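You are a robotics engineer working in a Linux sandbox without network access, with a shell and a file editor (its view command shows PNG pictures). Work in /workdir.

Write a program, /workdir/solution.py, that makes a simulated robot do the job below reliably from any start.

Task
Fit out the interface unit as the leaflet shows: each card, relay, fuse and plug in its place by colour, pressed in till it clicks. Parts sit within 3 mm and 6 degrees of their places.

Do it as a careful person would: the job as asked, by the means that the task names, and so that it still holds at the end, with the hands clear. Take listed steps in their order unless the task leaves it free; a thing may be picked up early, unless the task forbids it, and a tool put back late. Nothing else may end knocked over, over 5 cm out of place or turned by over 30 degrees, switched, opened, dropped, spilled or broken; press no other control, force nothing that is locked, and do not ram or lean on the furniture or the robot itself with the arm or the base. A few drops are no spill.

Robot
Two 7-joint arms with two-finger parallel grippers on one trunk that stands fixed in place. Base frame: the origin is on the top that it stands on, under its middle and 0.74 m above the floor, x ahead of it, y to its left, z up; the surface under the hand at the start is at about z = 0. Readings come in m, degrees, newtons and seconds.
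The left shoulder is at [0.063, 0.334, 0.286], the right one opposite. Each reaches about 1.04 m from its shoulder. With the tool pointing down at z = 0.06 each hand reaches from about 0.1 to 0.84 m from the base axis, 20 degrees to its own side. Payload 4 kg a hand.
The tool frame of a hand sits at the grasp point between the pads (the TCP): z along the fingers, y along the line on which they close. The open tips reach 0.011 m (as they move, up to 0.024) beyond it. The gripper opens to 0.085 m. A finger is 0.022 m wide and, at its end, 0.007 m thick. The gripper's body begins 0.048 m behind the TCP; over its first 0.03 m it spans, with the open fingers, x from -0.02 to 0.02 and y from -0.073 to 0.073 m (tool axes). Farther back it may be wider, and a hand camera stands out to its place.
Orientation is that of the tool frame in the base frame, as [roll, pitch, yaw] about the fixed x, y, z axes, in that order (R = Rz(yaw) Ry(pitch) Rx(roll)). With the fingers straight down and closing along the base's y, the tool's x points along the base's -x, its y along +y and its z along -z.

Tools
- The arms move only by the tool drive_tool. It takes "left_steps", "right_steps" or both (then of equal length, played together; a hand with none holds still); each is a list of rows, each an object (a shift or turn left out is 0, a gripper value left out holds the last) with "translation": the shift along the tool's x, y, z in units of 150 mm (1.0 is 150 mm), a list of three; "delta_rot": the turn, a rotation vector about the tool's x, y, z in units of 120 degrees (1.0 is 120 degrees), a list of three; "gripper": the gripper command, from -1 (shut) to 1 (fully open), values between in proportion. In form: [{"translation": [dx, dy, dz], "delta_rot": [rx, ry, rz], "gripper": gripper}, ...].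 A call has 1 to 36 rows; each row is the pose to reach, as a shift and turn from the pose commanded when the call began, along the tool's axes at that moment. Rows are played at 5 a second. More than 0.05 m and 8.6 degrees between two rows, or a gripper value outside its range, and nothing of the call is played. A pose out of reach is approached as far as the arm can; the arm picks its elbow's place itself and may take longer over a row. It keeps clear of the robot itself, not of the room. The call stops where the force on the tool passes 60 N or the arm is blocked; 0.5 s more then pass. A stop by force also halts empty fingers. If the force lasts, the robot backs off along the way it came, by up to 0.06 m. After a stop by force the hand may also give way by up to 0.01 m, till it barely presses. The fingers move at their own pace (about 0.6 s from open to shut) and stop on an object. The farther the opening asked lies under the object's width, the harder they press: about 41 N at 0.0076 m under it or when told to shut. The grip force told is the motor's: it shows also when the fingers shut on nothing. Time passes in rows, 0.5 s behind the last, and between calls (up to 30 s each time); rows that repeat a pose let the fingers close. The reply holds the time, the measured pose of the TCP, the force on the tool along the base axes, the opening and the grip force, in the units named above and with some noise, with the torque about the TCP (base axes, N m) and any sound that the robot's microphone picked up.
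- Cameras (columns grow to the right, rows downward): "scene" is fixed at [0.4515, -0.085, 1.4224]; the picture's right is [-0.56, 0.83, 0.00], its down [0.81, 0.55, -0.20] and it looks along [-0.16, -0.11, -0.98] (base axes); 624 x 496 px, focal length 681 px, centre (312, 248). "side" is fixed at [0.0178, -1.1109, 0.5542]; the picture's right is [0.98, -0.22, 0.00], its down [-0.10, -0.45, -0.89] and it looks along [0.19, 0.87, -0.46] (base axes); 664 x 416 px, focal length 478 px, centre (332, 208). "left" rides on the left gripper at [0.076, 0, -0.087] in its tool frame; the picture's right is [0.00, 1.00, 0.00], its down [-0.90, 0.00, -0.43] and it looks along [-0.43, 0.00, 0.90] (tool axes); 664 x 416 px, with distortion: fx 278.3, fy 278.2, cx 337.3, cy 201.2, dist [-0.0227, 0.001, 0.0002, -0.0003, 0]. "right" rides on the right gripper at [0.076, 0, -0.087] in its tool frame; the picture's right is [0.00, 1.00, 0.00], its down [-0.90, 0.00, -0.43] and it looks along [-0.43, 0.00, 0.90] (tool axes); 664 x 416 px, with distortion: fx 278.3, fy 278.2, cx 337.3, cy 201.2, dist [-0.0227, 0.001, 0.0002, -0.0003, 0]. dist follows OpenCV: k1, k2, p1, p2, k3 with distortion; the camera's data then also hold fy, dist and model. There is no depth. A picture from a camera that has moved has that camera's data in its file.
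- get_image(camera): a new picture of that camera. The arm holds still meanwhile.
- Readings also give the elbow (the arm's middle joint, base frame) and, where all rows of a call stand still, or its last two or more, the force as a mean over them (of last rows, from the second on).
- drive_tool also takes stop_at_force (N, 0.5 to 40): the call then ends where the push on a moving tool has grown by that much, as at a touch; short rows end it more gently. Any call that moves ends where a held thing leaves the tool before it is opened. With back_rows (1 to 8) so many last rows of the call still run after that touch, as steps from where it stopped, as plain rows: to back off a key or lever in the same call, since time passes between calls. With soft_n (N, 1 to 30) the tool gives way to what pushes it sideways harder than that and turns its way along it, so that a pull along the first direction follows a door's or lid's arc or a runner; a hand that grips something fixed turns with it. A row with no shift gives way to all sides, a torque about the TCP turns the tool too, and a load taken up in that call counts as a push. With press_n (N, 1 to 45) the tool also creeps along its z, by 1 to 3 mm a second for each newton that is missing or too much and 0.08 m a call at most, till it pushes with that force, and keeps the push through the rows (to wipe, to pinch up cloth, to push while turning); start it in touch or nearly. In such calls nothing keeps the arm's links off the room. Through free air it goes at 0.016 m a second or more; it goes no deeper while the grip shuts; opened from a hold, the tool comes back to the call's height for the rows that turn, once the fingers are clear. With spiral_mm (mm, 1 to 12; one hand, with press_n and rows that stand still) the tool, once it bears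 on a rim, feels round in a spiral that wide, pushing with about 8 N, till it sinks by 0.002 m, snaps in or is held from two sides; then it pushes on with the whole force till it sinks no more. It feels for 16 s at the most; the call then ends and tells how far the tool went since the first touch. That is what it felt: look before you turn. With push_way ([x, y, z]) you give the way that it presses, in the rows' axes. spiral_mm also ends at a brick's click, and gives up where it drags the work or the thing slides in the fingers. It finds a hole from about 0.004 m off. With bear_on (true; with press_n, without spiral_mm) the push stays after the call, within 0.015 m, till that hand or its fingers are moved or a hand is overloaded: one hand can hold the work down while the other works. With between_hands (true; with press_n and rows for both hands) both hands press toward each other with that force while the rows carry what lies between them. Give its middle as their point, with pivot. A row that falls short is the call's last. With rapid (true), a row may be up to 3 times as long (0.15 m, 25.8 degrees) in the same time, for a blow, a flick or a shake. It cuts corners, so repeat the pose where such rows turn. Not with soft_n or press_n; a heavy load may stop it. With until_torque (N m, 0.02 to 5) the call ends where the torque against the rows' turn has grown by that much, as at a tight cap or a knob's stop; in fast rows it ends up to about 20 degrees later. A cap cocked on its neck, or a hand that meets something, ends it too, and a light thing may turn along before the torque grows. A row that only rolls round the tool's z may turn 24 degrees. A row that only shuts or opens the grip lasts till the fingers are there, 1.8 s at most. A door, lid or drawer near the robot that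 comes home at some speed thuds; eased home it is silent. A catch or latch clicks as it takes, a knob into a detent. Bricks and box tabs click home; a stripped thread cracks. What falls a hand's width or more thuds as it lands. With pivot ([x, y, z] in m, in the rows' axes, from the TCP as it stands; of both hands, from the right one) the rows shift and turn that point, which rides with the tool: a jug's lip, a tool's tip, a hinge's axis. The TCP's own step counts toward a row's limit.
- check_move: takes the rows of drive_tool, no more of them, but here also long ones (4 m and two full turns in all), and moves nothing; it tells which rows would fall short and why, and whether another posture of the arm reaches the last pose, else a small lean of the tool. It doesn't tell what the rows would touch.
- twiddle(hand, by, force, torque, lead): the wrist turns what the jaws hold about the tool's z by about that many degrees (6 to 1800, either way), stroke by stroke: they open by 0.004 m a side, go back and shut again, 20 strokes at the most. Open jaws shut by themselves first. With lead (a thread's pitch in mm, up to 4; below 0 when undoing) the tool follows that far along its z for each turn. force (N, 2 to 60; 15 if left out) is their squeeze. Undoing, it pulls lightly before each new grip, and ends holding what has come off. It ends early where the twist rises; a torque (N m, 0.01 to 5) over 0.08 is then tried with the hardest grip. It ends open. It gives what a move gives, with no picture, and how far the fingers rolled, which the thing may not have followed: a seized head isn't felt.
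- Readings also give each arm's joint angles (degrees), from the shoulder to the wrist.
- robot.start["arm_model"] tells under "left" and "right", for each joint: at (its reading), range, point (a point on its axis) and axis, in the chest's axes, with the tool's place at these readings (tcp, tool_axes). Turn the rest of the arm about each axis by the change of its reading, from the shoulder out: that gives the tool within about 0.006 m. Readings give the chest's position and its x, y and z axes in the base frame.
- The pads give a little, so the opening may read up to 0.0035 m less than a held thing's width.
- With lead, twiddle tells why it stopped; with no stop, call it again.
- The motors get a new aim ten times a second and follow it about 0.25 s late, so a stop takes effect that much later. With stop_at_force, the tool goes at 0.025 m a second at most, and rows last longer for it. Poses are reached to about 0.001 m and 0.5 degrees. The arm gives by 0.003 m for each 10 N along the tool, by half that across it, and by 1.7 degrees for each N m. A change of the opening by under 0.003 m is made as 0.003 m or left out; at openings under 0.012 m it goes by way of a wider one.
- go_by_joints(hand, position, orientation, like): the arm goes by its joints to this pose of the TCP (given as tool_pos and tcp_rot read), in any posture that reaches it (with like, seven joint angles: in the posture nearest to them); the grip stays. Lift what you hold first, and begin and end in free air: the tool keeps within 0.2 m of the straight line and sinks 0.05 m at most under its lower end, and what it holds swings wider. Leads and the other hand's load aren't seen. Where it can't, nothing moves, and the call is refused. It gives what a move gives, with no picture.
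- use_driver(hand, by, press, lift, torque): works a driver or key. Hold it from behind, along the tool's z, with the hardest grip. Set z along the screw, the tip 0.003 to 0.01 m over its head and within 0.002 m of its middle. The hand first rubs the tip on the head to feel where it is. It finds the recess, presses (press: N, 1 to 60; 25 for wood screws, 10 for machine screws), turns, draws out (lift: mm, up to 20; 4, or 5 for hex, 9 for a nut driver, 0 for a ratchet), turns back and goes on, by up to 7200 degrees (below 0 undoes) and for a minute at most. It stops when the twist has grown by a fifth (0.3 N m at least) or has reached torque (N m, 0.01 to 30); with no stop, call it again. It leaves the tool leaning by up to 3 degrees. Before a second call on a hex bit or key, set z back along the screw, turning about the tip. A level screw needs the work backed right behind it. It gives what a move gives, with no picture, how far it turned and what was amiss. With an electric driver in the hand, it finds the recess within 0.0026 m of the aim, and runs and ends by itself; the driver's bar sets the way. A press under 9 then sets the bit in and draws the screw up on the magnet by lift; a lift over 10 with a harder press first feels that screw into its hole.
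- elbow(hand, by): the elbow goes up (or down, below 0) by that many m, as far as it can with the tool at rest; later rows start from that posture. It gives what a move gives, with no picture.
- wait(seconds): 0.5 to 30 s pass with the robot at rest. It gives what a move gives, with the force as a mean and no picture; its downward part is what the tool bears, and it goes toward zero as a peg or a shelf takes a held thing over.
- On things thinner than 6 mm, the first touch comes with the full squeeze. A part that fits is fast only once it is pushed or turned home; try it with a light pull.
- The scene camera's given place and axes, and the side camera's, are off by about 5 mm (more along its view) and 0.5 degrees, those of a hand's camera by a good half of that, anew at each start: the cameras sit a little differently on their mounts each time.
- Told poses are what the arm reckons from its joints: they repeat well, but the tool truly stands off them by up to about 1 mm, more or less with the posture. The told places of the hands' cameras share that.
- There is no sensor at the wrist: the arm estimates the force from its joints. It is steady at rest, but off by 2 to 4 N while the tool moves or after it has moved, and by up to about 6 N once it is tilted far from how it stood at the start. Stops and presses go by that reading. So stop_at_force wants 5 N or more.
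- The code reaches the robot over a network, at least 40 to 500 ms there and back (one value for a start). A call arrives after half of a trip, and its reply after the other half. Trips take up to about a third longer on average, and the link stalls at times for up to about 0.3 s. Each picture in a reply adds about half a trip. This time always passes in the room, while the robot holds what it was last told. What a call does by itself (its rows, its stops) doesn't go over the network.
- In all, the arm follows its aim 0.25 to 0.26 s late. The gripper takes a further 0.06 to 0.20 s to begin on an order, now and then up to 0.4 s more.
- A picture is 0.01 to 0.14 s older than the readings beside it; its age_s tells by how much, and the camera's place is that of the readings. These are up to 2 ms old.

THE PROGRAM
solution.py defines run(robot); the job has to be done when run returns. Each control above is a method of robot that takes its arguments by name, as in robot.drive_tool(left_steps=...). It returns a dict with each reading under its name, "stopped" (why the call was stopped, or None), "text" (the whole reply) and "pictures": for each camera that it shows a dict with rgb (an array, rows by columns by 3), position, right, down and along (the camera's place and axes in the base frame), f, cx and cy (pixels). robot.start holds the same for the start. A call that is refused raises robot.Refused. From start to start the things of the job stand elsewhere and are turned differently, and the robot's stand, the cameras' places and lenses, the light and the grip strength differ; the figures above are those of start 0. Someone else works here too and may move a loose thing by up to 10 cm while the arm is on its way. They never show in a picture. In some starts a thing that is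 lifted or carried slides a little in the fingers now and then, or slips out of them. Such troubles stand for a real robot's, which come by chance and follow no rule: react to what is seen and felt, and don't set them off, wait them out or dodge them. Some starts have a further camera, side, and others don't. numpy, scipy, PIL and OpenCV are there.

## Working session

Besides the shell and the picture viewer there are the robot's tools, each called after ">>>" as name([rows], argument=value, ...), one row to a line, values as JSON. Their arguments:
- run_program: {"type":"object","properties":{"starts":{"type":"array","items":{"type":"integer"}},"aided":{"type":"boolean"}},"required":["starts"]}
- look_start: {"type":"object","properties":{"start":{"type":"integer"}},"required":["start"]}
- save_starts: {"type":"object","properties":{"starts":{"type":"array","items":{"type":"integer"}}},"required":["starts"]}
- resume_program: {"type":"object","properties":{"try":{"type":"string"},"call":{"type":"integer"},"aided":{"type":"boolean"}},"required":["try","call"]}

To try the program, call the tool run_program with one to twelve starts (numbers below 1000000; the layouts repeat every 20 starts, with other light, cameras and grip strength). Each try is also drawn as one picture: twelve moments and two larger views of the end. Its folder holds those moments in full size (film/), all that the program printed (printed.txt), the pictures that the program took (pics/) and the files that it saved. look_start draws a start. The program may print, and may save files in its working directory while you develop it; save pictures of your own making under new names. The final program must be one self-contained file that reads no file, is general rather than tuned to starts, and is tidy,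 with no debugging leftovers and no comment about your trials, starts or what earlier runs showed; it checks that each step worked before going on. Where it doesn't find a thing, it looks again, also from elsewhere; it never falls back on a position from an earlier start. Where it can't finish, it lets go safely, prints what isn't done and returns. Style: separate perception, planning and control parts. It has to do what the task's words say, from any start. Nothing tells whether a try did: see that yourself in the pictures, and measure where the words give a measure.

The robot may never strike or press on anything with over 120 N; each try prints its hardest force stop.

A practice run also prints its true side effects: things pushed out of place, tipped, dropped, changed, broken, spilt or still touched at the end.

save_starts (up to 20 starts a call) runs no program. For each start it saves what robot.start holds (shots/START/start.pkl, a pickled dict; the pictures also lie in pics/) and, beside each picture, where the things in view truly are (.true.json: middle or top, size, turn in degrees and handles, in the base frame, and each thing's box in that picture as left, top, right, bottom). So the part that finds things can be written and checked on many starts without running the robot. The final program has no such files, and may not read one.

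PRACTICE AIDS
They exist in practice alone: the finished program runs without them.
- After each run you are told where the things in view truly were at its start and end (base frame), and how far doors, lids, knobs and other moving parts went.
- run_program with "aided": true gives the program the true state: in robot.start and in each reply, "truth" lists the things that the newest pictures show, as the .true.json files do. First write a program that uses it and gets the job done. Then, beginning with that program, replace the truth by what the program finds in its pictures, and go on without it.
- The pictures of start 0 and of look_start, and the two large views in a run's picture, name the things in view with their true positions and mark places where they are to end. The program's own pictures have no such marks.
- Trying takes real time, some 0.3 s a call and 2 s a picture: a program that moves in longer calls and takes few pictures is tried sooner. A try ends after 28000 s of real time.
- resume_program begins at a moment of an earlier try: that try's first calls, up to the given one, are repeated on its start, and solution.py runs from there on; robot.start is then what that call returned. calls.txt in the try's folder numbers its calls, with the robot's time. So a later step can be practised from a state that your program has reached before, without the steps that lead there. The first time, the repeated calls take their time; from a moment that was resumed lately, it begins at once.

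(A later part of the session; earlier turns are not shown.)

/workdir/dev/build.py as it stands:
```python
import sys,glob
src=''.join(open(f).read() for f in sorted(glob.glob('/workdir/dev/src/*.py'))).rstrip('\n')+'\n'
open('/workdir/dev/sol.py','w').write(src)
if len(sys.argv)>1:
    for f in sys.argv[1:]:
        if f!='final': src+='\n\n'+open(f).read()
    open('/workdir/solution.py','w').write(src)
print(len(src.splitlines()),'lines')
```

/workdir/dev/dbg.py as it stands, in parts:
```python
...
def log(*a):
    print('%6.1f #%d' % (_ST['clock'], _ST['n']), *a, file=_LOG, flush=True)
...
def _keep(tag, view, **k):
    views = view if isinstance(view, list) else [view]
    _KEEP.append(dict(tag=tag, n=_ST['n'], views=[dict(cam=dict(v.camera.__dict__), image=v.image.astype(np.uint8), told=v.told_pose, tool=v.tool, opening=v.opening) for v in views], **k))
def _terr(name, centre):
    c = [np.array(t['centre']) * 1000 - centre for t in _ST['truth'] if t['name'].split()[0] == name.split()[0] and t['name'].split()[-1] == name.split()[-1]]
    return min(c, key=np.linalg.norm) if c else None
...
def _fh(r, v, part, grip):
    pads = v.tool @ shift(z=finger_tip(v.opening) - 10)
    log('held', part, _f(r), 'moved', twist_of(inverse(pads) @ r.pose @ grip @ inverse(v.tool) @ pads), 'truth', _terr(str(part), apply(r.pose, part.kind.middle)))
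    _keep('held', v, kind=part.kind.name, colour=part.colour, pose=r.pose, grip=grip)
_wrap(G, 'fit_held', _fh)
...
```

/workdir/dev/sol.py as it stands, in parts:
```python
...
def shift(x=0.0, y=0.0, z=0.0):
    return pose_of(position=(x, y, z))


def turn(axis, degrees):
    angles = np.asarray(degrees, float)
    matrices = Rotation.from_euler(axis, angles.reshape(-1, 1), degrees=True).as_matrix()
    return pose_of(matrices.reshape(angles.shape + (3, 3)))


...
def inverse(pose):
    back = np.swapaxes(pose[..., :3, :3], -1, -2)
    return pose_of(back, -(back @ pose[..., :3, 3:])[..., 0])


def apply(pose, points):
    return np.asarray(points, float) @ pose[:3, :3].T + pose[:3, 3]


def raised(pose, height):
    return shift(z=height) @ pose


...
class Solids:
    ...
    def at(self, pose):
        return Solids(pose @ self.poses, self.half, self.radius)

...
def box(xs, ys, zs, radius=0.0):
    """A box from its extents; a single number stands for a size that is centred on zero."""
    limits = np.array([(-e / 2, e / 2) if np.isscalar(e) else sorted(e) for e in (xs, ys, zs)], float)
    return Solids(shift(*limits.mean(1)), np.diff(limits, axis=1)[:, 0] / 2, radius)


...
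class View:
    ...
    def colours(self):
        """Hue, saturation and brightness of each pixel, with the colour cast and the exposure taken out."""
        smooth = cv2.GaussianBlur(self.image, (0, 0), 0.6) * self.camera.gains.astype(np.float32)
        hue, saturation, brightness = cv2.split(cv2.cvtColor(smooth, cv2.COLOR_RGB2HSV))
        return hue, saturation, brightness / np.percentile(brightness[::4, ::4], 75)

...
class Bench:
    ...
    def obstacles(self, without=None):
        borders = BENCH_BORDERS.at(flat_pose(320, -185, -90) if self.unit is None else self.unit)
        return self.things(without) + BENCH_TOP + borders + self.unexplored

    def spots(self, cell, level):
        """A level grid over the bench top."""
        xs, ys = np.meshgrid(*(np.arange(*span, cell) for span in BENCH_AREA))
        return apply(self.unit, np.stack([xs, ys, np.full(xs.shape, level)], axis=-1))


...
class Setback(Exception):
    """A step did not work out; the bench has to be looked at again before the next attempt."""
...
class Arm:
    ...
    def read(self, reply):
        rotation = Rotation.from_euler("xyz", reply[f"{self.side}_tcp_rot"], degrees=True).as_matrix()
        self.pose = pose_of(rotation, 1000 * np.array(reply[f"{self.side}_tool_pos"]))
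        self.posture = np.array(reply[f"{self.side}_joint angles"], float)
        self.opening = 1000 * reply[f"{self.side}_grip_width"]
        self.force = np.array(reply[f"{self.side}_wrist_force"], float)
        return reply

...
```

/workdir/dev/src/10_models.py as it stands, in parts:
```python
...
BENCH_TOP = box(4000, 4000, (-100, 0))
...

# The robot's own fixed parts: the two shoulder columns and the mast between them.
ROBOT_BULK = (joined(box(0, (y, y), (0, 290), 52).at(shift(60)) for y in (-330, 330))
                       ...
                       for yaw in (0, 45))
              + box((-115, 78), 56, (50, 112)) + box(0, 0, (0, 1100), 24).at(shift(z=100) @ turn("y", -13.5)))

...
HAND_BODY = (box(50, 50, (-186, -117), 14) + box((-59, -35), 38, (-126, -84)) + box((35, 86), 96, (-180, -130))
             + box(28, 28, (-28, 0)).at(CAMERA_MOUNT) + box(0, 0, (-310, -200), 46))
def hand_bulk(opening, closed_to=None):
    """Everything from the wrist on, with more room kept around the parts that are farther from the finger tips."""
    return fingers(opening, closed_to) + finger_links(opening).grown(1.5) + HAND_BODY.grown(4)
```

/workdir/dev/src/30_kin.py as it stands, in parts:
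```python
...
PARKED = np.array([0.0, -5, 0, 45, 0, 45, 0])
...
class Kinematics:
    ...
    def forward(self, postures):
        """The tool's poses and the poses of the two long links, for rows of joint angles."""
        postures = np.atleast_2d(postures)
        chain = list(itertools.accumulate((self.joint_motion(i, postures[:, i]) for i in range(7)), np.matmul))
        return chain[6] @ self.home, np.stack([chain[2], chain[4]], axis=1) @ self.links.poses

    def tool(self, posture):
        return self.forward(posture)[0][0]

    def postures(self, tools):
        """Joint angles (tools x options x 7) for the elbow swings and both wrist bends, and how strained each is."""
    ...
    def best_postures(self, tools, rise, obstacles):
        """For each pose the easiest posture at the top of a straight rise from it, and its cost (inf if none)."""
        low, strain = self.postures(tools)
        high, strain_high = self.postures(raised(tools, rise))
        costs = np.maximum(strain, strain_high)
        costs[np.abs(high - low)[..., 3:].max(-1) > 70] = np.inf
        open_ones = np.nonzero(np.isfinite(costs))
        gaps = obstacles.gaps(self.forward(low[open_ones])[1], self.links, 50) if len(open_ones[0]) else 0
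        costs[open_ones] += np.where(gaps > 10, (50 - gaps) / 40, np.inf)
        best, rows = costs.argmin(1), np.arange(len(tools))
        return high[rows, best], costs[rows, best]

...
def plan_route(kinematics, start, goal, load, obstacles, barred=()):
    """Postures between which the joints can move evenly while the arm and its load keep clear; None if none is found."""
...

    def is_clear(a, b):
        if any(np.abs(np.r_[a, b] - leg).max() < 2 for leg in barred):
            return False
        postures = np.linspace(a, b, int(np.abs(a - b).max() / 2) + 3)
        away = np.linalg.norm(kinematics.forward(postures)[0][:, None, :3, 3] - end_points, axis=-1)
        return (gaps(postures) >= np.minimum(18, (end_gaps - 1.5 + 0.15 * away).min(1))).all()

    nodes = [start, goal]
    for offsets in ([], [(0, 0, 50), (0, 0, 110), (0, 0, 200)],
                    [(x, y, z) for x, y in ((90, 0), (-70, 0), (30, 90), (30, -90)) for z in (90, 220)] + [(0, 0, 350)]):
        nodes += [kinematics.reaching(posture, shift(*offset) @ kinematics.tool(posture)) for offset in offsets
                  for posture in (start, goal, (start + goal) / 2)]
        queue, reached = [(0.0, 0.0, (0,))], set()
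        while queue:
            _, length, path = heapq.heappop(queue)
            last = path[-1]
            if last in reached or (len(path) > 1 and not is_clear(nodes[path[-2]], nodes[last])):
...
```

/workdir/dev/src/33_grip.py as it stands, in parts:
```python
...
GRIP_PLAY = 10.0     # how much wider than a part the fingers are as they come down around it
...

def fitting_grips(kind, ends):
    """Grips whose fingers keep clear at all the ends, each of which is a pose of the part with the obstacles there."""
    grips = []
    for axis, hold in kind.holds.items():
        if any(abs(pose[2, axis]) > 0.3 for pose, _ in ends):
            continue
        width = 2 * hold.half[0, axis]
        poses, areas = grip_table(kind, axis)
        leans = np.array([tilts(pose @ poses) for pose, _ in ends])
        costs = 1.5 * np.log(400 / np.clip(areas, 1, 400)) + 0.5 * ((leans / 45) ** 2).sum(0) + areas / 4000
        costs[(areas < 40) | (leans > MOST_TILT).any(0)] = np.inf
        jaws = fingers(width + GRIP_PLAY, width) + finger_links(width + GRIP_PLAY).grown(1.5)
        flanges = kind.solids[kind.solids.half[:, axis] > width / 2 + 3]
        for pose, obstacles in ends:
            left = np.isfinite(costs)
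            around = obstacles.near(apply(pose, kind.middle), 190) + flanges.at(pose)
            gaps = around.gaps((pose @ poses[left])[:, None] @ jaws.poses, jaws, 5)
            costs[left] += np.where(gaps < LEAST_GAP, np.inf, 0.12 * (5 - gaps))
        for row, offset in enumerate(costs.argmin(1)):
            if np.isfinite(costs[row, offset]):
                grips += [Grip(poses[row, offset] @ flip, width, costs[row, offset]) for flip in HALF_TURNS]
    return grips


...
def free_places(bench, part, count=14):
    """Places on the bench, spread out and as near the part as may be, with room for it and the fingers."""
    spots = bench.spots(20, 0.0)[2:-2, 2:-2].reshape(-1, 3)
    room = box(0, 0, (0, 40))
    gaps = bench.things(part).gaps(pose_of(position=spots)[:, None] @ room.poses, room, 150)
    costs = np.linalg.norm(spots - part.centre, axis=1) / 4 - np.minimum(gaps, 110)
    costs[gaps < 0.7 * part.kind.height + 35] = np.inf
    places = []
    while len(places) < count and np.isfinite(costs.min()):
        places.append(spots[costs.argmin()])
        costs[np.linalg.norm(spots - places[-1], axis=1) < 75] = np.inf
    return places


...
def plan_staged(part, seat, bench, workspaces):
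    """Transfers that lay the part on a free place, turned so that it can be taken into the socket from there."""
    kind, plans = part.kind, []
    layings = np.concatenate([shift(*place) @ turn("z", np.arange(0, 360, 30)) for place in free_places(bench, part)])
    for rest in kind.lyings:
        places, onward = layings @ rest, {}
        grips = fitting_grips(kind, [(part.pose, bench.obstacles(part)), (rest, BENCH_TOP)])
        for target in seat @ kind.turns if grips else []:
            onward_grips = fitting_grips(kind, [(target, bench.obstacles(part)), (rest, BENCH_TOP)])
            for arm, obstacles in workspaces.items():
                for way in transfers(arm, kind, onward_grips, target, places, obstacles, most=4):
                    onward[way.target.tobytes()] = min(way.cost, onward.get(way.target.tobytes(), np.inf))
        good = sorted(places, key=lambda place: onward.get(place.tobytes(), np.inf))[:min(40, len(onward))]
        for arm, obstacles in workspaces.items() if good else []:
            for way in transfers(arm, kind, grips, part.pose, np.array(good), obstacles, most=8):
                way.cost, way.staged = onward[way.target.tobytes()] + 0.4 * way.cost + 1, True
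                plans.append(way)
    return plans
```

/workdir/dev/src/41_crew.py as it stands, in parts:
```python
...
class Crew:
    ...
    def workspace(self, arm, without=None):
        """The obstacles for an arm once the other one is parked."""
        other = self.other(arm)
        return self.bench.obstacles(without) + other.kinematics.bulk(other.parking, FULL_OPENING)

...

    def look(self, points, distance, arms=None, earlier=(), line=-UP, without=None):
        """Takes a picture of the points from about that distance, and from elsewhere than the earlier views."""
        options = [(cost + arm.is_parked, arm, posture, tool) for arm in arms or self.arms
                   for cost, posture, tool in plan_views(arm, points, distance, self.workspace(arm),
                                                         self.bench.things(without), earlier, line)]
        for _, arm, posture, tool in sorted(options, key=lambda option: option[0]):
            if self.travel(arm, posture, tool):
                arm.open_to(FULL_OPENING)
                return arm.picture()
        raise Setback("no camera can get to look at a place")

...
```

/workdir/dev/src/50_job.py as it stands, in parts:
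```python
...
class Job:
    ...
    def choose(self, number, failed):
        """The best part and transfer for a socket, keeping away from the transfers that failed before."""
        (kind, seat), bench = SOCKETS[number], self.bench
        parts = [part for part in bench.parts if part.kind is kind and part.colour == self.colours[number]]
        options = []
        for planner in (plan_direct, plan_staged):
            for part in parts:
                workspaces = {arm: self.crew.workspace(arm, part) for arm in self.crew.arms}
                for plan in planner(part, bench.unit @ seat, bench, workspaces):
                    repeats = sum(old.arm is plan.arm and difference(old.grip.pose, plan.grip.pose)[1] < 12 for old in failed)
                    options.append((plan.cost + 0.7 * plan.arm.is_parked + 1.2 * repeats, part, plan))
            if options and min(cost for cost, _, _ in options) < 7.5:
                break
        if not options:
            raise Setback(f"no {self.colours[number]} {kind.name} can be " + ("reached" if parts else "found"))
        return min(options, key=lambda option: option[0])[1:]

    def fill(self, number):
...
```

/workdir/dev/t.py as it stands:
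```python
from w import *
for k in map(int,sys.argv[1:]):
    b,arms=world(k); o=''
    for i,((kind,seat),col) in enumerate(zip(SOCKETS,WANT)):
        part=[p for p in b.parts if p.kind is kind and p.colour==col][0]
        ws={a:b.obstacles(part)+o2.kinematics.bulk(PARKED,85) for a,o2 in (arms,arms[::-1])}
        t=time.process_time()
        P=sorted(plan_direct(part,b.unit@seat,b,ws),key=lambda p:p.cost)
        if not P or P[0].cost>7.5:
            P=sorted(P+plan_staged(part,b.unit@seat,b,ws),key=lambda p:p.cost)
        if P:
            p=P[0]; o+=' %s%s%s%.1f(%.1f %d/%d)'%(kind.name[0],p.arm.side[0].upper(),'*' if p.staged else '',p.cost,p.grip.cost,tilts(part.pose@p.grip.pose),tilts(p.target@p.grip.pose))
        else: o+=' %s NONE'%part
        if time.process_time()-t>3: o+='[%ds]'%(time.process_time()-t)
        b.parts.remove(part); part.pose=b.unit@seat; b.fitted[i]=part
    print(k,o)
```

View /workdir/view/k.png

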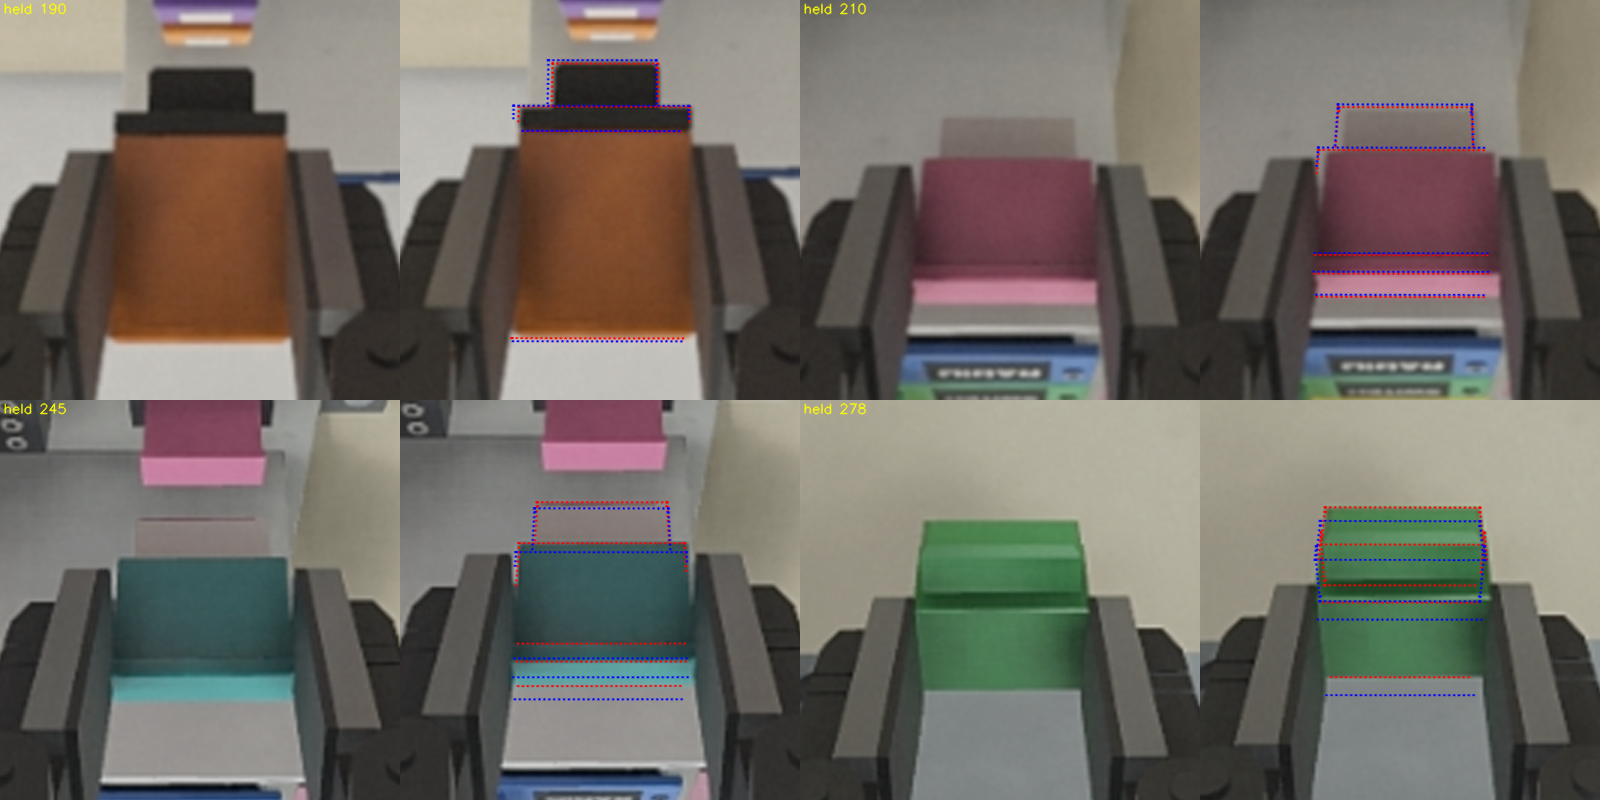

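```bash
cd /workdir; python3 - <<'E'
import re
def sub(f,a,b,n=1):
    s=open('dev/src/'+f).read(); assert s.count(a)>=1,(f,a); open('dev/src/'+f,'w').write(s.replace(a,b) if n==0 else s.replace(a,b,n))
sub('10_models.py',"""# The robot's own fixed parts: the two shoulder columns and the mast between them.""","""# The robot's own fixed parts: the two shoulder columns and the mast between them, behind which no arm may reach.""")
sub('10_models.py',"""+ box((-115, 78), 56, (50, 112)) + box(0, 0, (0, 1100), 24).at(shift(z=100) @ turn("y", -13.5)))""",
"""+ box((-115, 78), 56, (50, 112)) + box((-600, 0), 0, (0, 1100), 24).at(shift(z=100) @ turn("y", -13.5)))""")
sub('30_kin.py',"""        open_ones = np.nonzero(np.isfinite(costs))
        gaps = obstacles.gaps(self.forward(low[open_ones])[1], self.links, 50) if len(open_ones[0]) else 0
        costs[open_ones] += np.where(gaps > 10, (50 - gaps) / 40, np.inf)
""","""        for postures in (low, high) if rise else (low,):
            left = np.isfinite(costs)
            gaps = obstacles.gaps(self.forward(postures[left])[1], self.links, 50) if left.any() else 0
            costs[left] += np.where(gaps > 10, (50 - gaps) / 60, np.inf)
""")
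sub('30_kin.py',"""    nodes = [start, goal]
    for offsets""","""    nodes = [start, goal] + [np.where([1, 0, 0, 0, 1, 0, 1], posture, PARKED) for posture in (start, goal)]
    for offsets""")
sub('30_kin.py',"""    for offsets in ([], [(0, 0, 50), (0, 0, 110), (0, 0, 200)],""","""    for offsets in ([(0, 0, 50), (0, 0, 110), (0, 0, 200)],""")
sub('33_grip.py',"""    left = np.isfinite(costs)
    gaps = obstacles.gaps(tools[left, None] @ HAND_BODY.poses, HAND_BODY, 20)
    costs[left] += np.where(gaps < 6, np.inf, (20 - gaps) / 14)
""","""    for height in (0, lift / 2, lift):
        left = np.isfinite(costs)
        gaps = obstacles.gaps(raised(tools[left, None], height) @ HAND_BODY.poses, HAND_BODY, 20)
        costs[left] += np.where(gaps < 6, np.inf, (20 - gaps) / 25)
""")
sub('33_grip.py',"def fitting_grips(kind, ends):","def fitting_grips(kind, ends, least_area=40):")
sub('33_grip.py',"costs[(areas < 40) |","costs[(areas < least_area) |")
sub('33_grip.py',"(rest, BENCH_TOP)])\n        for target","(rest, BENCH_TOP)], least_area=12)\n        for target")
sub('33_grip.py',"costs[gaps < 0.7 * part.kind.height + 35] = np.inf","costs[(gaps < 0.7 * part.kind.height + 35) | (spots[:, 0] < 130)] = np.inf")
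sub('41_crew.py',"""    def look(self,""","""    def has_routes(self, part, transfer):
        \"\"\"Whether the arm can get to the part, and on with it to its target.\"\"\"
        arm, grip = transfer.arm, transfer.grip
        legs = ((arm.posture, transfer.above_source, hand_bulk(grip.width + GRIP_PLAY), self.workspace(arm)),
                (transfer.above_source, transfer.above_target,
                 hand_bulk(grip.width) + part.kind.solids.at(inverse(grip.pose)), self.workspace(arm, part)))
        return all(plan_route(arm.kinematics, *leg) for leg in legs)

    def look(self,""")
sub('50_job.py',"""        if not options:
            raise Setback(f"no {self.colours[number]} {kind.name} can be " + ("reached" if parts else "found"))
        return min(options, key=lambda option: option[0])[1:]
""","""        for _, part, plan in sorted(options, key=lambda option: option[0])[:20]:
            if self.crew.has_routes(part, plan):
                return part, plan
        raise Setback(f"no {self.colours[number]} {kind.name} can be " + ("reached" if parts else "found"))
""")
s=open('dev/dbg.py').read()
s=s.replace("""    _keep('held',""","""    e = _terr(str(part), apply(v.tool @ inverse(grip), part.kind.middle))
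    if e is not None: log('   SLIDE true', v.tool[:3, :3].T @ e, 'fit', v.tool[:3, :3].T @ (apply(r.pose, part.kind.middle) - apply(v.tool @ inverse(grip), part.kind.middle)), 'g', -10 * v.tool[2, :3])
    _keep('held',""").replace("pose=r.pose, grip=grip)","pose=r.pose, grip=grip, truth=_ST['truth'])")
open('dev/dbg.py','w').write(s)
E
(python3 dev/t.py 0 1 2 3 4 5 6 7 8 9 > /tmp/a.txt &  python3 dev/t.py 10 11 12 13 14 15 16 17 18 19 > /tmp/b.txt; wait); cat /tmp/a.txt /tmp/b.txt
```

```text
0  cL1.2(1.1 0/0) cL1.2(1.1 0/0) cR1.3(1.1 0/0) cL1.2(1.1 0/0) cR1.3(1.1 0/0) rR0.5(0.1 0/0)[3s] rR0.5(0.1 0/0) rR0.5(0.1 0/0) rR2.7(1.7 44/45) fR6.8(4.7 37/50) fR1.0(0.7 20/20) pR5.4(4.1 35/54) pR5.1(4.0 44/45)
1  cR1.5(1.1 4/4) cR1.3(1.1 0/0) cR2.0(1.5 20/20) cR1.4(1.1 4/4) cR1.8(1.4 15/15) rR3.2(1.8 35/54) rL0.2(0.1 0/0)[3s] rL0.3(0.1 0/0) rR3.2(1.7 44/45) fR*8.0(4.0 33/33) fL0.4(0.2 0/0) pL0.6(0.5 0/0) pL5.5(3.6 54/34)
2  cR1.7(1.3 15/15) cR1.3(1.1 4/4) cL1.8(1.1 4/4) cR1.5(1.3 9/10) cL2.1(1.1 4/4) rL0.5(0.1 0/0)[4s] rL0.2(0.1 0/0)[3s] rL0.3(0.1 0/0) rL*4.2(0.3 0/0) fR7.3(4.6 57/30) fL*7.7(2.3 3/3) pL0.6(0.5 0/0) pR*7.1(2.7 35/35)
3  cL1.4(1.1 0/0) cL1.4(1.1 0/0) cL1.5(1.1 0/0) cL1.5(1.1 0/0) cL1.5(1.1 0/0) rL0.4(0.1 0/0)[3s] rL2.9(1.8 35/54) rL0.2(0.1 0/0) rR*4.2(2.1 4/4) fL5.6(4.6 46/40) fR*7.4(2.3 3/3) pL5.0(4.1 40/50) pL4.9(3.8 49/40)
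4  cL1.6(1.1 0/0) cL1.7(1.1 0/0) cL1.6(1.1 0/0) cL1.7(1.1 0/0) cL1.7(1.1 0/0) rR2.8(1.8 35/54) rL2.8(1.8 35/54) rL0.2(0.1 0/0) rL2.4(1.7 44/45) fL*7.8(3.4 2/2) fR0.4(0.2 0/0) pR*6.3(1.4 5/5) pL0.7(0.5 0/0)
5  cL1.4(1.1 0/0) cL1.3(1.1 0/0) cL1.4(1.1 0/0) cL1.3(1.1 0/0) cL1.4(1.1 0/0) rL3.1(1.7 39/50) rL0.3(0.1 0/0) rR3.7(1.7 44/45) rR3.1(1.7 44/45) fL2.2(1.6 9/9) fL0.4(0.2 0/0) pL0.6(0.5 0/0) pL0.6(0.5 0/0)
6  cL2.0(1.1 0/0) cR1.8(1.5 20/20) cL1.9(1.1 0/0) cL1.9(1.1 0/0) cL1.7(1.1 0/0) rR*3.7(0.3 0/0) rL0.4(0.1 4/4) rL3.1(1.8 35/54) rR3.3(1.7 39/50) fL2.3(1.8 15/15) fL0.8(0.2 0/0) pL0.9(0.5 0/0) pL0.8(0.5 0/0)
7  cR1.3(1.1 0/0) cR1.3(1.1 0/0) cR1.4(1.1 0/0) cR1.4(1.1 0/0) cR1.4(1.1 0/0) rR0.8(0.1 0/0)[4s] rR3.0(1.8 35/54) rR0.8(0.1 0/0) rR*3.7(0.4 4/4) fR*8.8(2.3 3/3) fR1.0(0.7 20/20) pR1.4(0.9 14/14) pR1.4(0.9 14/14)
8  cR1.3(1.1 0/0) cR1.4(1.1 0/0) cR1.4(1.1 0/0) cR1.4(1.1 0/0) cR1.4(1.1 0/0) rR0.5(0.1 0/0)[4s] rR0.5(0.1 0/0) rR0.5(0.1 0/0) rR2.9(1.7 40/50) fR*8.9(2.3 3/3) fR6.8(4.7 42/45) pR5.8(4.1 39/50) pR1.3(0.9 14/14)
9  cL1.5(1.1 0/0) cL1.4(1.1 0/0) cL1.5(1.1 0/0) cL1.4(1.1 0/0) cL1.5(1.1 0/0) rL2.4(1.7 44/45) rL0.2(0.1 0/0) rR3.9(1.8 35/54) rR3.0(1.7 44/45) fR5.8(4.6 46/40) fL0.4(0.2 0/0) pR*6.4(1.7 15/15) pL0.6(0.5 0/0)
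10  cL2.2(1.1 4/4) cL2.2(1.1 4/4) cL1.9(1.1 0/0) cL2.2(1.1 0/0) cL2.0(1.1 4/4) rL2.8(1.8 35/54) rL0.2(0.1 0/0) rL0.2(0.1 0/0) rR3.8(1.7 44/45) fR*8.1(4.3 38/38) fR6.7(4.6 57/29) pR*6.8(1.6 10/10)[3s] pL0.6(0.5 0/0)
11  cL1.7(1.1 0/0) cR1.8(1.5 20/20) cL1.6(1.1 0/0) cL1.8(1.1 0/0) cL1.6(1.1 0/0) rL0.4(0.1 0/0)[3s] rR3.5(1.7 44/45) rL3.0(1.7 39/50) rR2.9(1.7 44/45) fL5.6(4.6 46/40) fL6.2(4.7 37/50) pL4.9(4.0 49/40) pL0.6(0.5 0/0)
12  cR1.8(1.5 20/20) cR1.3(1.1 4/4) cL1.8(1.1 4/4) cR1.6(1.3 9/9) cL1.9(1.1 4/4) rL2.8(1.7 44/45) rR4.5(1.8 35/54) rL0.2(0.1 0/0) rR*3.8(0.4 5/5) fR6.1(4.6 46/40) fL0.3(0.2 0/0) pL0.5(0.5 0/0) pL0.6(0.5 0/0)
13  cL1.6(1.1 0/0) cL1.7(1.1 0/0) cL1.6(1.1 0/0) cL1.7(1.1 0/0) cL1.6(1.1 0/0) rL0.4(0.1 0/0)[3s] rL0.2(0.1 0/0) rL0.2(0.1 0/0) rL2.6(1.7 44/45) fL*7.3(2.3 2/2) fR0.4(0.2 0/0) pL5.5(4.0 44/45) pL0.7(0.5 0/0)
14  cL1.5(1.1 0/0) cL1.6(1.1 0/0) cL1.5(1.1 0/0) cL1.6(1.1 0/0) cL1.5(1.1 0/0) rR*3.5(0.3 0/0) rL0.2(0.1 0/0) rR*4.0(1.1 0/0) rL0.3(0.1 0/0) fR5.8(4.6 46/40) fL0.4(0.2 0/0) pR*6.9(2.2 10/9) pL6.2(4.1 40/50)
15  cR1.6(1.3 9/9) cR1.3(1.1 0/0) cL1.6(1.1 0/0) cR1.4(1.1 4/4) cL1.6(1.1 0/0) rR0.5(0.1 0/0)[4s] rL0.2(0.1 0/0) rL0.3(0.1 0/0) rR4.3(2.4 35/54) fL*7.5(2.3 2/2) fL0.4(0.2 0/0) pL*6.7(1.6 10/9) pL0.7(0.5 0/0)
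16  cR1.2(1.1 0/0) cR1.2(1.1 0/0) cR1.3(1.1 0/0) cR1.3(1.1 0/0) cR1.3(1.1 0/0) rR3.1(1.7 44/45) rR3.1(1.8 35/55) rR0.6(0.1 0/0) rR4.0(1.8 35/55) fR7.3(4.7 37/50) fR7.2(4.6 46/40) pR1.4(0.9 14/15) pR1.3(0.9 14/15)
17  cR1.5(1.3 9/9) cR1.3(1.1 0/0) cL2.0(1.1 4/4) cR1.4(1.1 4/4) cR1.9(1.4 15/15) rL0.4(0.1 0/0)[3s] rL0.2(0.1 0/0)[3s] rL0.2(0.1 0/0) rR3.3(1.8 35/54) fR*7.6(3.2 13/13) fL*9.6(6.0 25/25) pL*7.0(1.4 5/5) pL0.6(0.5 0/0)
18  cR2.0(1.6 24/24) cR1.6(1.3 9/9) cL1.8(1.1 4/4) cR1.8(1.5 20/20) cL2.1(1.1 4/4) rR5.1(3.7 40/50) rR*3.5(0.3 0/0) rL0.2(0.1 0/0) rL6.7(3.7 39/50) fL5.4(4.6 46/40) fL0.4(0.2 0/0) pL5.9(4.1 34/54) pL0.6(0.5 0/0)
19  cL1.7(1.1 0/0) cL1.8(1.1 0/0) cL1.7(1.1 0/0) cL1.8(1.1 0/0) cL1.7(1.1 0/0) rR*4.8(3.0 4/4) rL0.2(0.1 0/0) rR*3.9(1.2 0/0) rL2.5(1.7 44/45) fL*7.5(2.3 2/2) fR6.0(4.7 37/50) pR5.2(4.0 44/45) pR*5.9(1.2 0/0)
```

```bash
cd /workdir; python3 dev/build.py dev/dbg.py
```

```text
1745 lines
```

>>> run_program(starts=[61,63,64,67,68,77], aided=true)

```text
start 61: the program ran to its end; ended at 728 s after 304 calls; force stops 0; side effects: none; picture: runs/015_start61/film.png
truly, at the start (base frame, m): red plug-in card middle [0.227, 0.312, 0.067], turned -115.0 degrees; white plug-in card middle [0.193, 0.24, 0.067], turned -115.0 degrees; yellow plug-in card middle [0.261, 0.385, 0.067], turned -115.0 degrees; green plug-in card middle [0.21, 0.276, 0.067], turned -115.0 degrees; blue plug-in card middle [0.244, 0.349, 0.067], turned -115.0 degrees; orange relay middle [0.423, -0.345, 0.011], turned -78.0 degrees; purple relay middle [0.332, -0.221, 0.03], turned -90.0 degrees; purple relay middle [0.332, -0.267, 0.03], turned -90.0 degrees; orange relay middle [0.461, -0.444, 0.011], turned -103.0 degrees; pink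 fuse middle [0.189, -0.397, 0.005], turned 5.0 degrees; teal fuse middle [0.268, -0.267, 0.022], turned -90.0 degrees; green terminal plug middle [0.268, -0.221, 0.022], turned -90.0 degrees; green terminal plug middle [0.184, -0.266, 0.008], turned -141.0 degrees; leaflet middle [0.554, -0.055, 0.133], turned -106.0 degrees; relay holder middle [0.3, -0.29, 0.008], turned -90.0 degrees
truly, at the end (base frame, m): red plug-in card middle [0.32, 0.161, 0.077], turned -90.0 degrees; white plug-in card middle [0.32, 0.136, 0.077], turned -90.0 degrees; yellow plug-in card middle [0.32, 0.11, 0.077], turned -90.0 degrees; green plug-in card middle [0.32, 0.085, 0.077], turned -90.0 degrees; blue plug-in card middle [0.32, 0.059, 0.077], turned -90.0 degrees; orange relay middle [0.354, -0.122, 0.047], turned -91.0 degrees; purple relay middle [0.354, -0.042, 0.047], turned -90.0 degrees; purple relay middle [0.354, -0.082, 0.047], turned -90.0 degrees; orange relay middle [0.354, -0.002, 0.047], turned -89.0 degrees; pink fuse middle [0.28, -0.002, 0.033], turned -90.0 degrees; teal fuse middle [0.28, -0.042, 0.033], turned -90.0 degrees; green terminal plug middle [0.28, -0.082, 0.033], turned -90.0 degrees; green terminal plug middle [0.28, -0.123, 0.033], turned -90.0 degrees
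not done: []

start 63: the program ran to its end; ended at 1295 s after 499 calls; force stops 0; side effects: none; picture: runs/015_start63/film.png
truly, at the start (base frame, m): red plug-in card middle [0.355, 0.546, 0.067], turned -86.0 degrees; white plug-in card middle [0.361, 0.466, 0.067], turned -86.0 degrees; yellow plug-in card middle [0.35, 0.626, 0.067], turned -86.0 degrees; green plug-in card middle [0.358, 0.506, 0.067], turned -86.0 degrees; blue plug-in card middle [0.352, 0.586, 0.067], turned -86.0 degrees; orange relay middle [0.332, -0.113, 0.03], turned -90.0 degrees; purple relay middle [0.399, -0.02, 0.011], turned -149.0 degrees; purple relay middle [0.332, -0.067, 0.03], turned -90.0 degrees; orange relay middle [0.337, -0.203, 0.011], turned 158.0 degrees; pink fuse middle [0.131, -0.204, 0.005], turned -148.0 degrees; teal fuse middle [0.131, -0.017, 0.005], turned -50.0 degrees; green terminal plug middle [0.181, 0.101, 0.008], turned -177.0 degrees; green terminal plug middle [0.101, -0.095, 0.008], turned 137.0 degrees; card holder middle [0.355, 0.548, 0.02], turned -86.0 degrees; leaflet middle [0.581, -0.003, 0.133], turned -91.0 degrees; relay holder middle [0.3, -0.09, 0.008], turned -90.0 degrees
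truly, at the end (base frame, m): red plug-in card middle [0.32, 0.361, 0.077], turned -90.0 degrees; white plug-in card middle [0.32, 0.336, 0.077], turned -90.0 degrees; yellow plug-in card middle [0.32, 0.31, 0.077], turned -90.0 degrees; green plug-in card middle [0.32, 0.284, 0.077], turned -90.0 degrees; blue plug-in card middle [0.32, 0.259, 0.077], turned -90.0 degrees; orange relay middle [0.354, 0.197, 0.048], turned -89.0 degrees; purple relay middle [0.354, 0.118, 0.047], turned -89.0 degrees; purple relay middle [0.354, 0.157, 0.048], turned -89.0 degrees; orange relay middle [0.355, 0.078, 0.047], turned -89.0 degrees; pink fuse middle [0.28, 0.198, 0.033], turned -89.0 degrees; teal fuse middle [0.28, 0.137, 0.024], turned -90.0 degrees; green terminal plug middle [0.28, 0.078, 0.033], turned -89.0 degrees; green terminal plug middle [0.278, 0.102, 0.033], turned 104.0 degrees
Setback: the pink fuse is not where it was.
Setback: the teal fuse does not show in the fingers as it should.
Setback: the green plug does not find its socket.
not done: [10, 11]

start 64: the program ran to its end; ended at 930 s after 352 calls; force stops 0; side effects: none; picture: runs/015_start64/film.png
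truly, at the start (base frame, m): red plug-in card middle [0.214, 0.557, 0.067], turned -59.0 degrees; white plug-in card middle [0.255, 0.488, 0.067], turned -59.0 degrees; yellow plug-in card middle [0.173, 0.625, 0.067], turned -59.0 degrees; green plug-in card middle [0.235, 0.523, 0.067], turned -59.0 degrees; blue plug-in card middle [0.193, 0.591, 0.067], turned -59.0 degrees; orange relay middle [0.401, -0.091, 0.011], turned 72.0 degrees; purple relay middle [0.42, 0.002, 0.011], turned 76.0 degrees; purple relay middle [0.332, -0.067, 0.03], turned -90.0 degrees; orange relay middle [0.24, -0.288, 0.011], turned 100.0 degrees; pink fuse middle [0.218, -0.157, 0.005], turned 147.0 degrees; teal fuse middle [0.268, -0.067, 0.022], turned -90.0 degrees; green terminal plug middle [0.121, 0.088, 0.008], turned 70.0 degrees; green terminal plug middle [0.268, -0.113, 0.022], turned -90.0 degrees; leaflet middle [0.573, 0.059, 0.133], turned -93.0 degrees; card holder middle [0.213, 0.558, 0.02], turned -59.0 degrees; relay holder middle [0.3, -0.09, 0.008], turned -90.0 degrees
truly, at the end (base frame, m): red plug-in card middle [0.32, 0.361, 0.077], turned -90.0 degrees; white plug-in card middle [0.32, 0.335, 0.077], turned -90.0 degrees; yellow plug-in card middle [0.32, 0.31, 0.077], turned -90.0 degrees; green plug-in card middle [0.32, 0.284, 0.077], turned -90.0 degrees; blue plug-in card middle [0.32, 0.259, 0.077], turned -90.0 degrees; orange relay middle [0.355, 0.077, 0.048], turned -89.0 degrees; purple relay middle [0.354, 0.118, 0.047], turned -90.0 degrees; purple relay middle [0.354, 0.158, 0.047], turned -89.0 degrees; orange relay middle [0.354, 0.196, 0.048], turned -90.0 degrees; pink fuse middle [0.28, 0.197, 0.033], turned -90.0 degrees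; teal fuse middle [0.28, 0.158, 0.033], turned -90.0 degrees; green terminal plug middle [0.277, 0.025, 0.008], turned -91.0 degrees; green terminal plug middle [0.28, 0.118, 0.033], turned -90.0 degrees
not done: [12]

start 67: the program ran to its end; ended at 685 s after 296 calls; force stops 0; side effects: none; picture: runs/015_start67/film.png
truly, at the start (base frame, m): red plug-in card middle [0.204, 0.124, 0.067], turned -115.0 degrees; white plug-in card middle [0.17, 0.051, 0.067], turned -115.0 degrees; yellow plug-in card middle [0.238, 0.196, 0.067], turned -115.0 degrees; green plug-in card middle [0.187, 0.088, 0.067], turned -115.0 degrees; blue plug-in card middle [0.221, 0.16, 0.067], turned -115.0 degrees; orange relay middle [0.285, -0.496, 0.03], turned -120.0 degrees; purple relay middle [0.416, -0.4, 0.011], turned -85.0 degrees; purple relay middle [0.308, -0.456, 0.03], turned -120.0 degrees; orange relay middle [0.438, -0.568, 0.011], turned 42.0 degrees; pink fuse middle [0.201, -0.624, 0.005], turned -67.0 degrees; teal fuse middle [0.252, -0.425, 0.022], turned -120.0 degrees; green terminal plug middle [0.275, -0.385, 0.022], turned -120.0 degrees; green terminal plug middle [0.23, -0.465, 0.022], turned -120.0 degrees; relay holder middle [0.269, -0.461, 0.008], turned -120.0 degrees; leaflet middle [0.592, -0.322, 0.133], turned -93.0 degrees; card holder middle [0.204, 0.125, 0.02], turned -115.0 degrees
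truly, at the end (base frame, m): red plug-in card middle [0.32, -0.039, 0.077], turned -90.0 degrees; white plug-in card middle [0.32, -0.065, 0.077], turned -90.0 degrees; yellow plug-in card middle [0.32, -0.09, 0.077], turned -90.0 degrees; green plug-in card middle [0.32, -0.115, 0.077], turned -90.0 degrees; blue plug-in card middle [0.32, -0.141, 0.077], turned -90.0 degrees; orange relay middle [0.354, -0.202, 0.047], turned -90.0 degrees; purple relay middle [0.354, -0.283, 0.048], turned -91.0 degrees; purple relay middle [0.354, -0.242, 0.047], turned -90.0 degrees; orange relay middle [0.354, -0.322, 0.047], turned -90.0 degrees; pink fuse middle [0.28, -0.203, 0.033], turned -90.0 degrees; teal fuse middle [0.28, -0.242, 0.033], turned -90.0 degrees; green terminal plug middle [0.28, -0.282, 0.033], turned -90.0 degrees; green terminal plug middle [0.28, -0.322, 0.033], turned -90.0 degrees
not done: []

start 68: the program ran to its end; ended at 712 s after 290 calls; force stops 0; side effects: none; picture: runs/015_start68/film.png
truly, at the start (base frame, m): red plug-in card middle [0.206, 0.153, 0.067], turned -117.0 degrees; white plug-in card middle [0.169, 0.082, 0.067], turned -117.0 degrees; yellow plug-in card middle [0.243, 0.224, 0.067], turned -117.0 degrees; green plug-in card middle [0.187, 0.117, 0.067], turned -117.0 degrees; blue plug-in card middle [0.224, 0.188, 0.067], turned -117.0 degrees; orange relay middle [0.357, -0.508, 0.03], turned -90.0 degrees; purple relay middle [0.357, -0.416, 0.03], turned -90.0 degrees; purple relay middle [0.357, -0.462, 0.03], turned -90.0 degrees; orange relay middle [0.336, -0.648, 0.011], turned -70.0 degrees; pink fuse middle [0.217, -0.551, 0.005], turned -45.0 degrees; teal fuse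 middle [0.122, -0.381, 0.005], turned 95.0 degrees; green terminal plug middle [0.217, -0.426, 0.008], turned -134.0 degrees; green terminal plug middle [0.293, -0.508, 0.022], turned -90.0 degrees; leaflet middle [0.536, -0.432, 0.133], turned -82.0 degrees; relay holder middle [0.325, -0.485, 0.008], turned -90.0 degrees
truly, at the end (base frame, m): red plug-in card middle [0.32, -0.039, 0.077], turned -90.0 degrees; white plug-in card middle [0.32, -0.064, 0.077], turned -90.0 degrees; yellow plug-in card middle [0.32, -0.09, 0.077], turned -90.0 degrees; green plug-in card middle [0.32, -0.115, 0.077], turned -90.0 degrees; blue plug-in card middle [0.32, -0.141, 0.077], turned -90.0 degrees; orange relay middle [0.354, -0.202, 0.047], turned -90.0 degrees; purple relay middle [0.354, -0.282, 0.047], turned -90.0 degrees; purple relay middle [0.354, -0.242, 0.047], turned -91.0 degrees; orange relay middle [0.354, -0.323, 0.047], turned -89.0 degrees; pink fuse middle [0.28, -0.202, 0.033], turned -90.0 degrees; teal fuse middle [0.28, -0.243, 0.033], turned -90.0 degrees; green terminal plug middle [0.28, -0.322, 0.033], turned -89.0 degrees; green terminal plug middle [0.28, -0.282, 0.033], turned -90.0 degrees
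not done: []

start 77: the program ran to its end; ended at 1031 s after 406 calls; force stops 0; side effects: none; picture: runs/015_start77/film.png
truly, at the start (base frame, m): red plug-in card middle [0.225, 0.327, 0.067], turned -114.0 degrees; white plug-in card middle [0.192, 0.254, 0.067], turned -114.0 degrees; yellow plug-in card middle [0.258, 0.4, 0.067], turned -114.0 degrees; green plug-in card middle [0.209, 0.291, 0.067], turned -114.0 degrees; blue plug-in card middle [0.241, 0.364, 0.067], turned -114.0 degrees; orange relay middle [0.329, -0.27, 0.03], turned -88.0 degrees; purple relay middle [0.326, -0.178, 0.03], turned -88.0 degrees; purple relay middle [0.327, -0.224, 0.03], turned -88.0 degrees; orange relay middle [0.404, -0.298, 0.011], turned -65.0 degrees; pink fuse middle [0.279, -0.378, 0.005], turned 10.0 degrees; teal fuse middle [0.145, -0.313, 0.005], turned 103.0 degrees; green terminal plug middle [0.132, -0.211, 0.008], turned 125.0 degrees; green terminal plug middle [0.265, -0.271, 0.022], turned -88.0 degrees; leaflet middle [0.571, -0.199, 0.133], turned -85.0 degrees; relay holder middle [0.296, -0.247, 0.008], turned -88.0 degrees; card holder middle [0.226, 0.329, 0.02], turned -114.0 degrees
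truly, at the end (base frame, m): red plug-in card middle [0.32, 0.161, 0.077], turned -90.0 degrees; white plug-in card middle [0.32, 0.136, 0.077], turned -90.0 degrees; yellow plug-in card middle [0.32, 0.11, 0.077], turned -90.0 degrees; green plug-in card middle [0.32, 0.085, 0.077], turned -90.0 degrees; blue plug-in card middle [0.32, 0.059, 0.077], turned -90.0 degrees; orange relay middle [0.354, -0.002, 0.047], turned -90.0 degrees; purple relay middle [0.354, -0.041, 0.047], turned -91.0 degrees; purple relay middle [0.354, -0.083, 0.047], turned -89.0 degrees; orange relay middle [0.354, -0.123, 0.048], turned -90.0 degrees; pink fuse middle [0.28, -0.003, 0.033], turned -90.0 degrees; teal fuse middle [0.28, -0.043, 0.034], turned -90.0 degrees; green terminal plug middle [0.28, -0.122, 0.037], turned -90.0 degrees; green terminal plug middle [0.28, -0.082, 0.033], turned -90.0 degrees
Setback: there is no clear route for the teal fuse.
Setback: the left arm was stopped on its way: stopped (left hand): the held thing left the tool; the commanded pose is now the measured one.
not done: [12]
```

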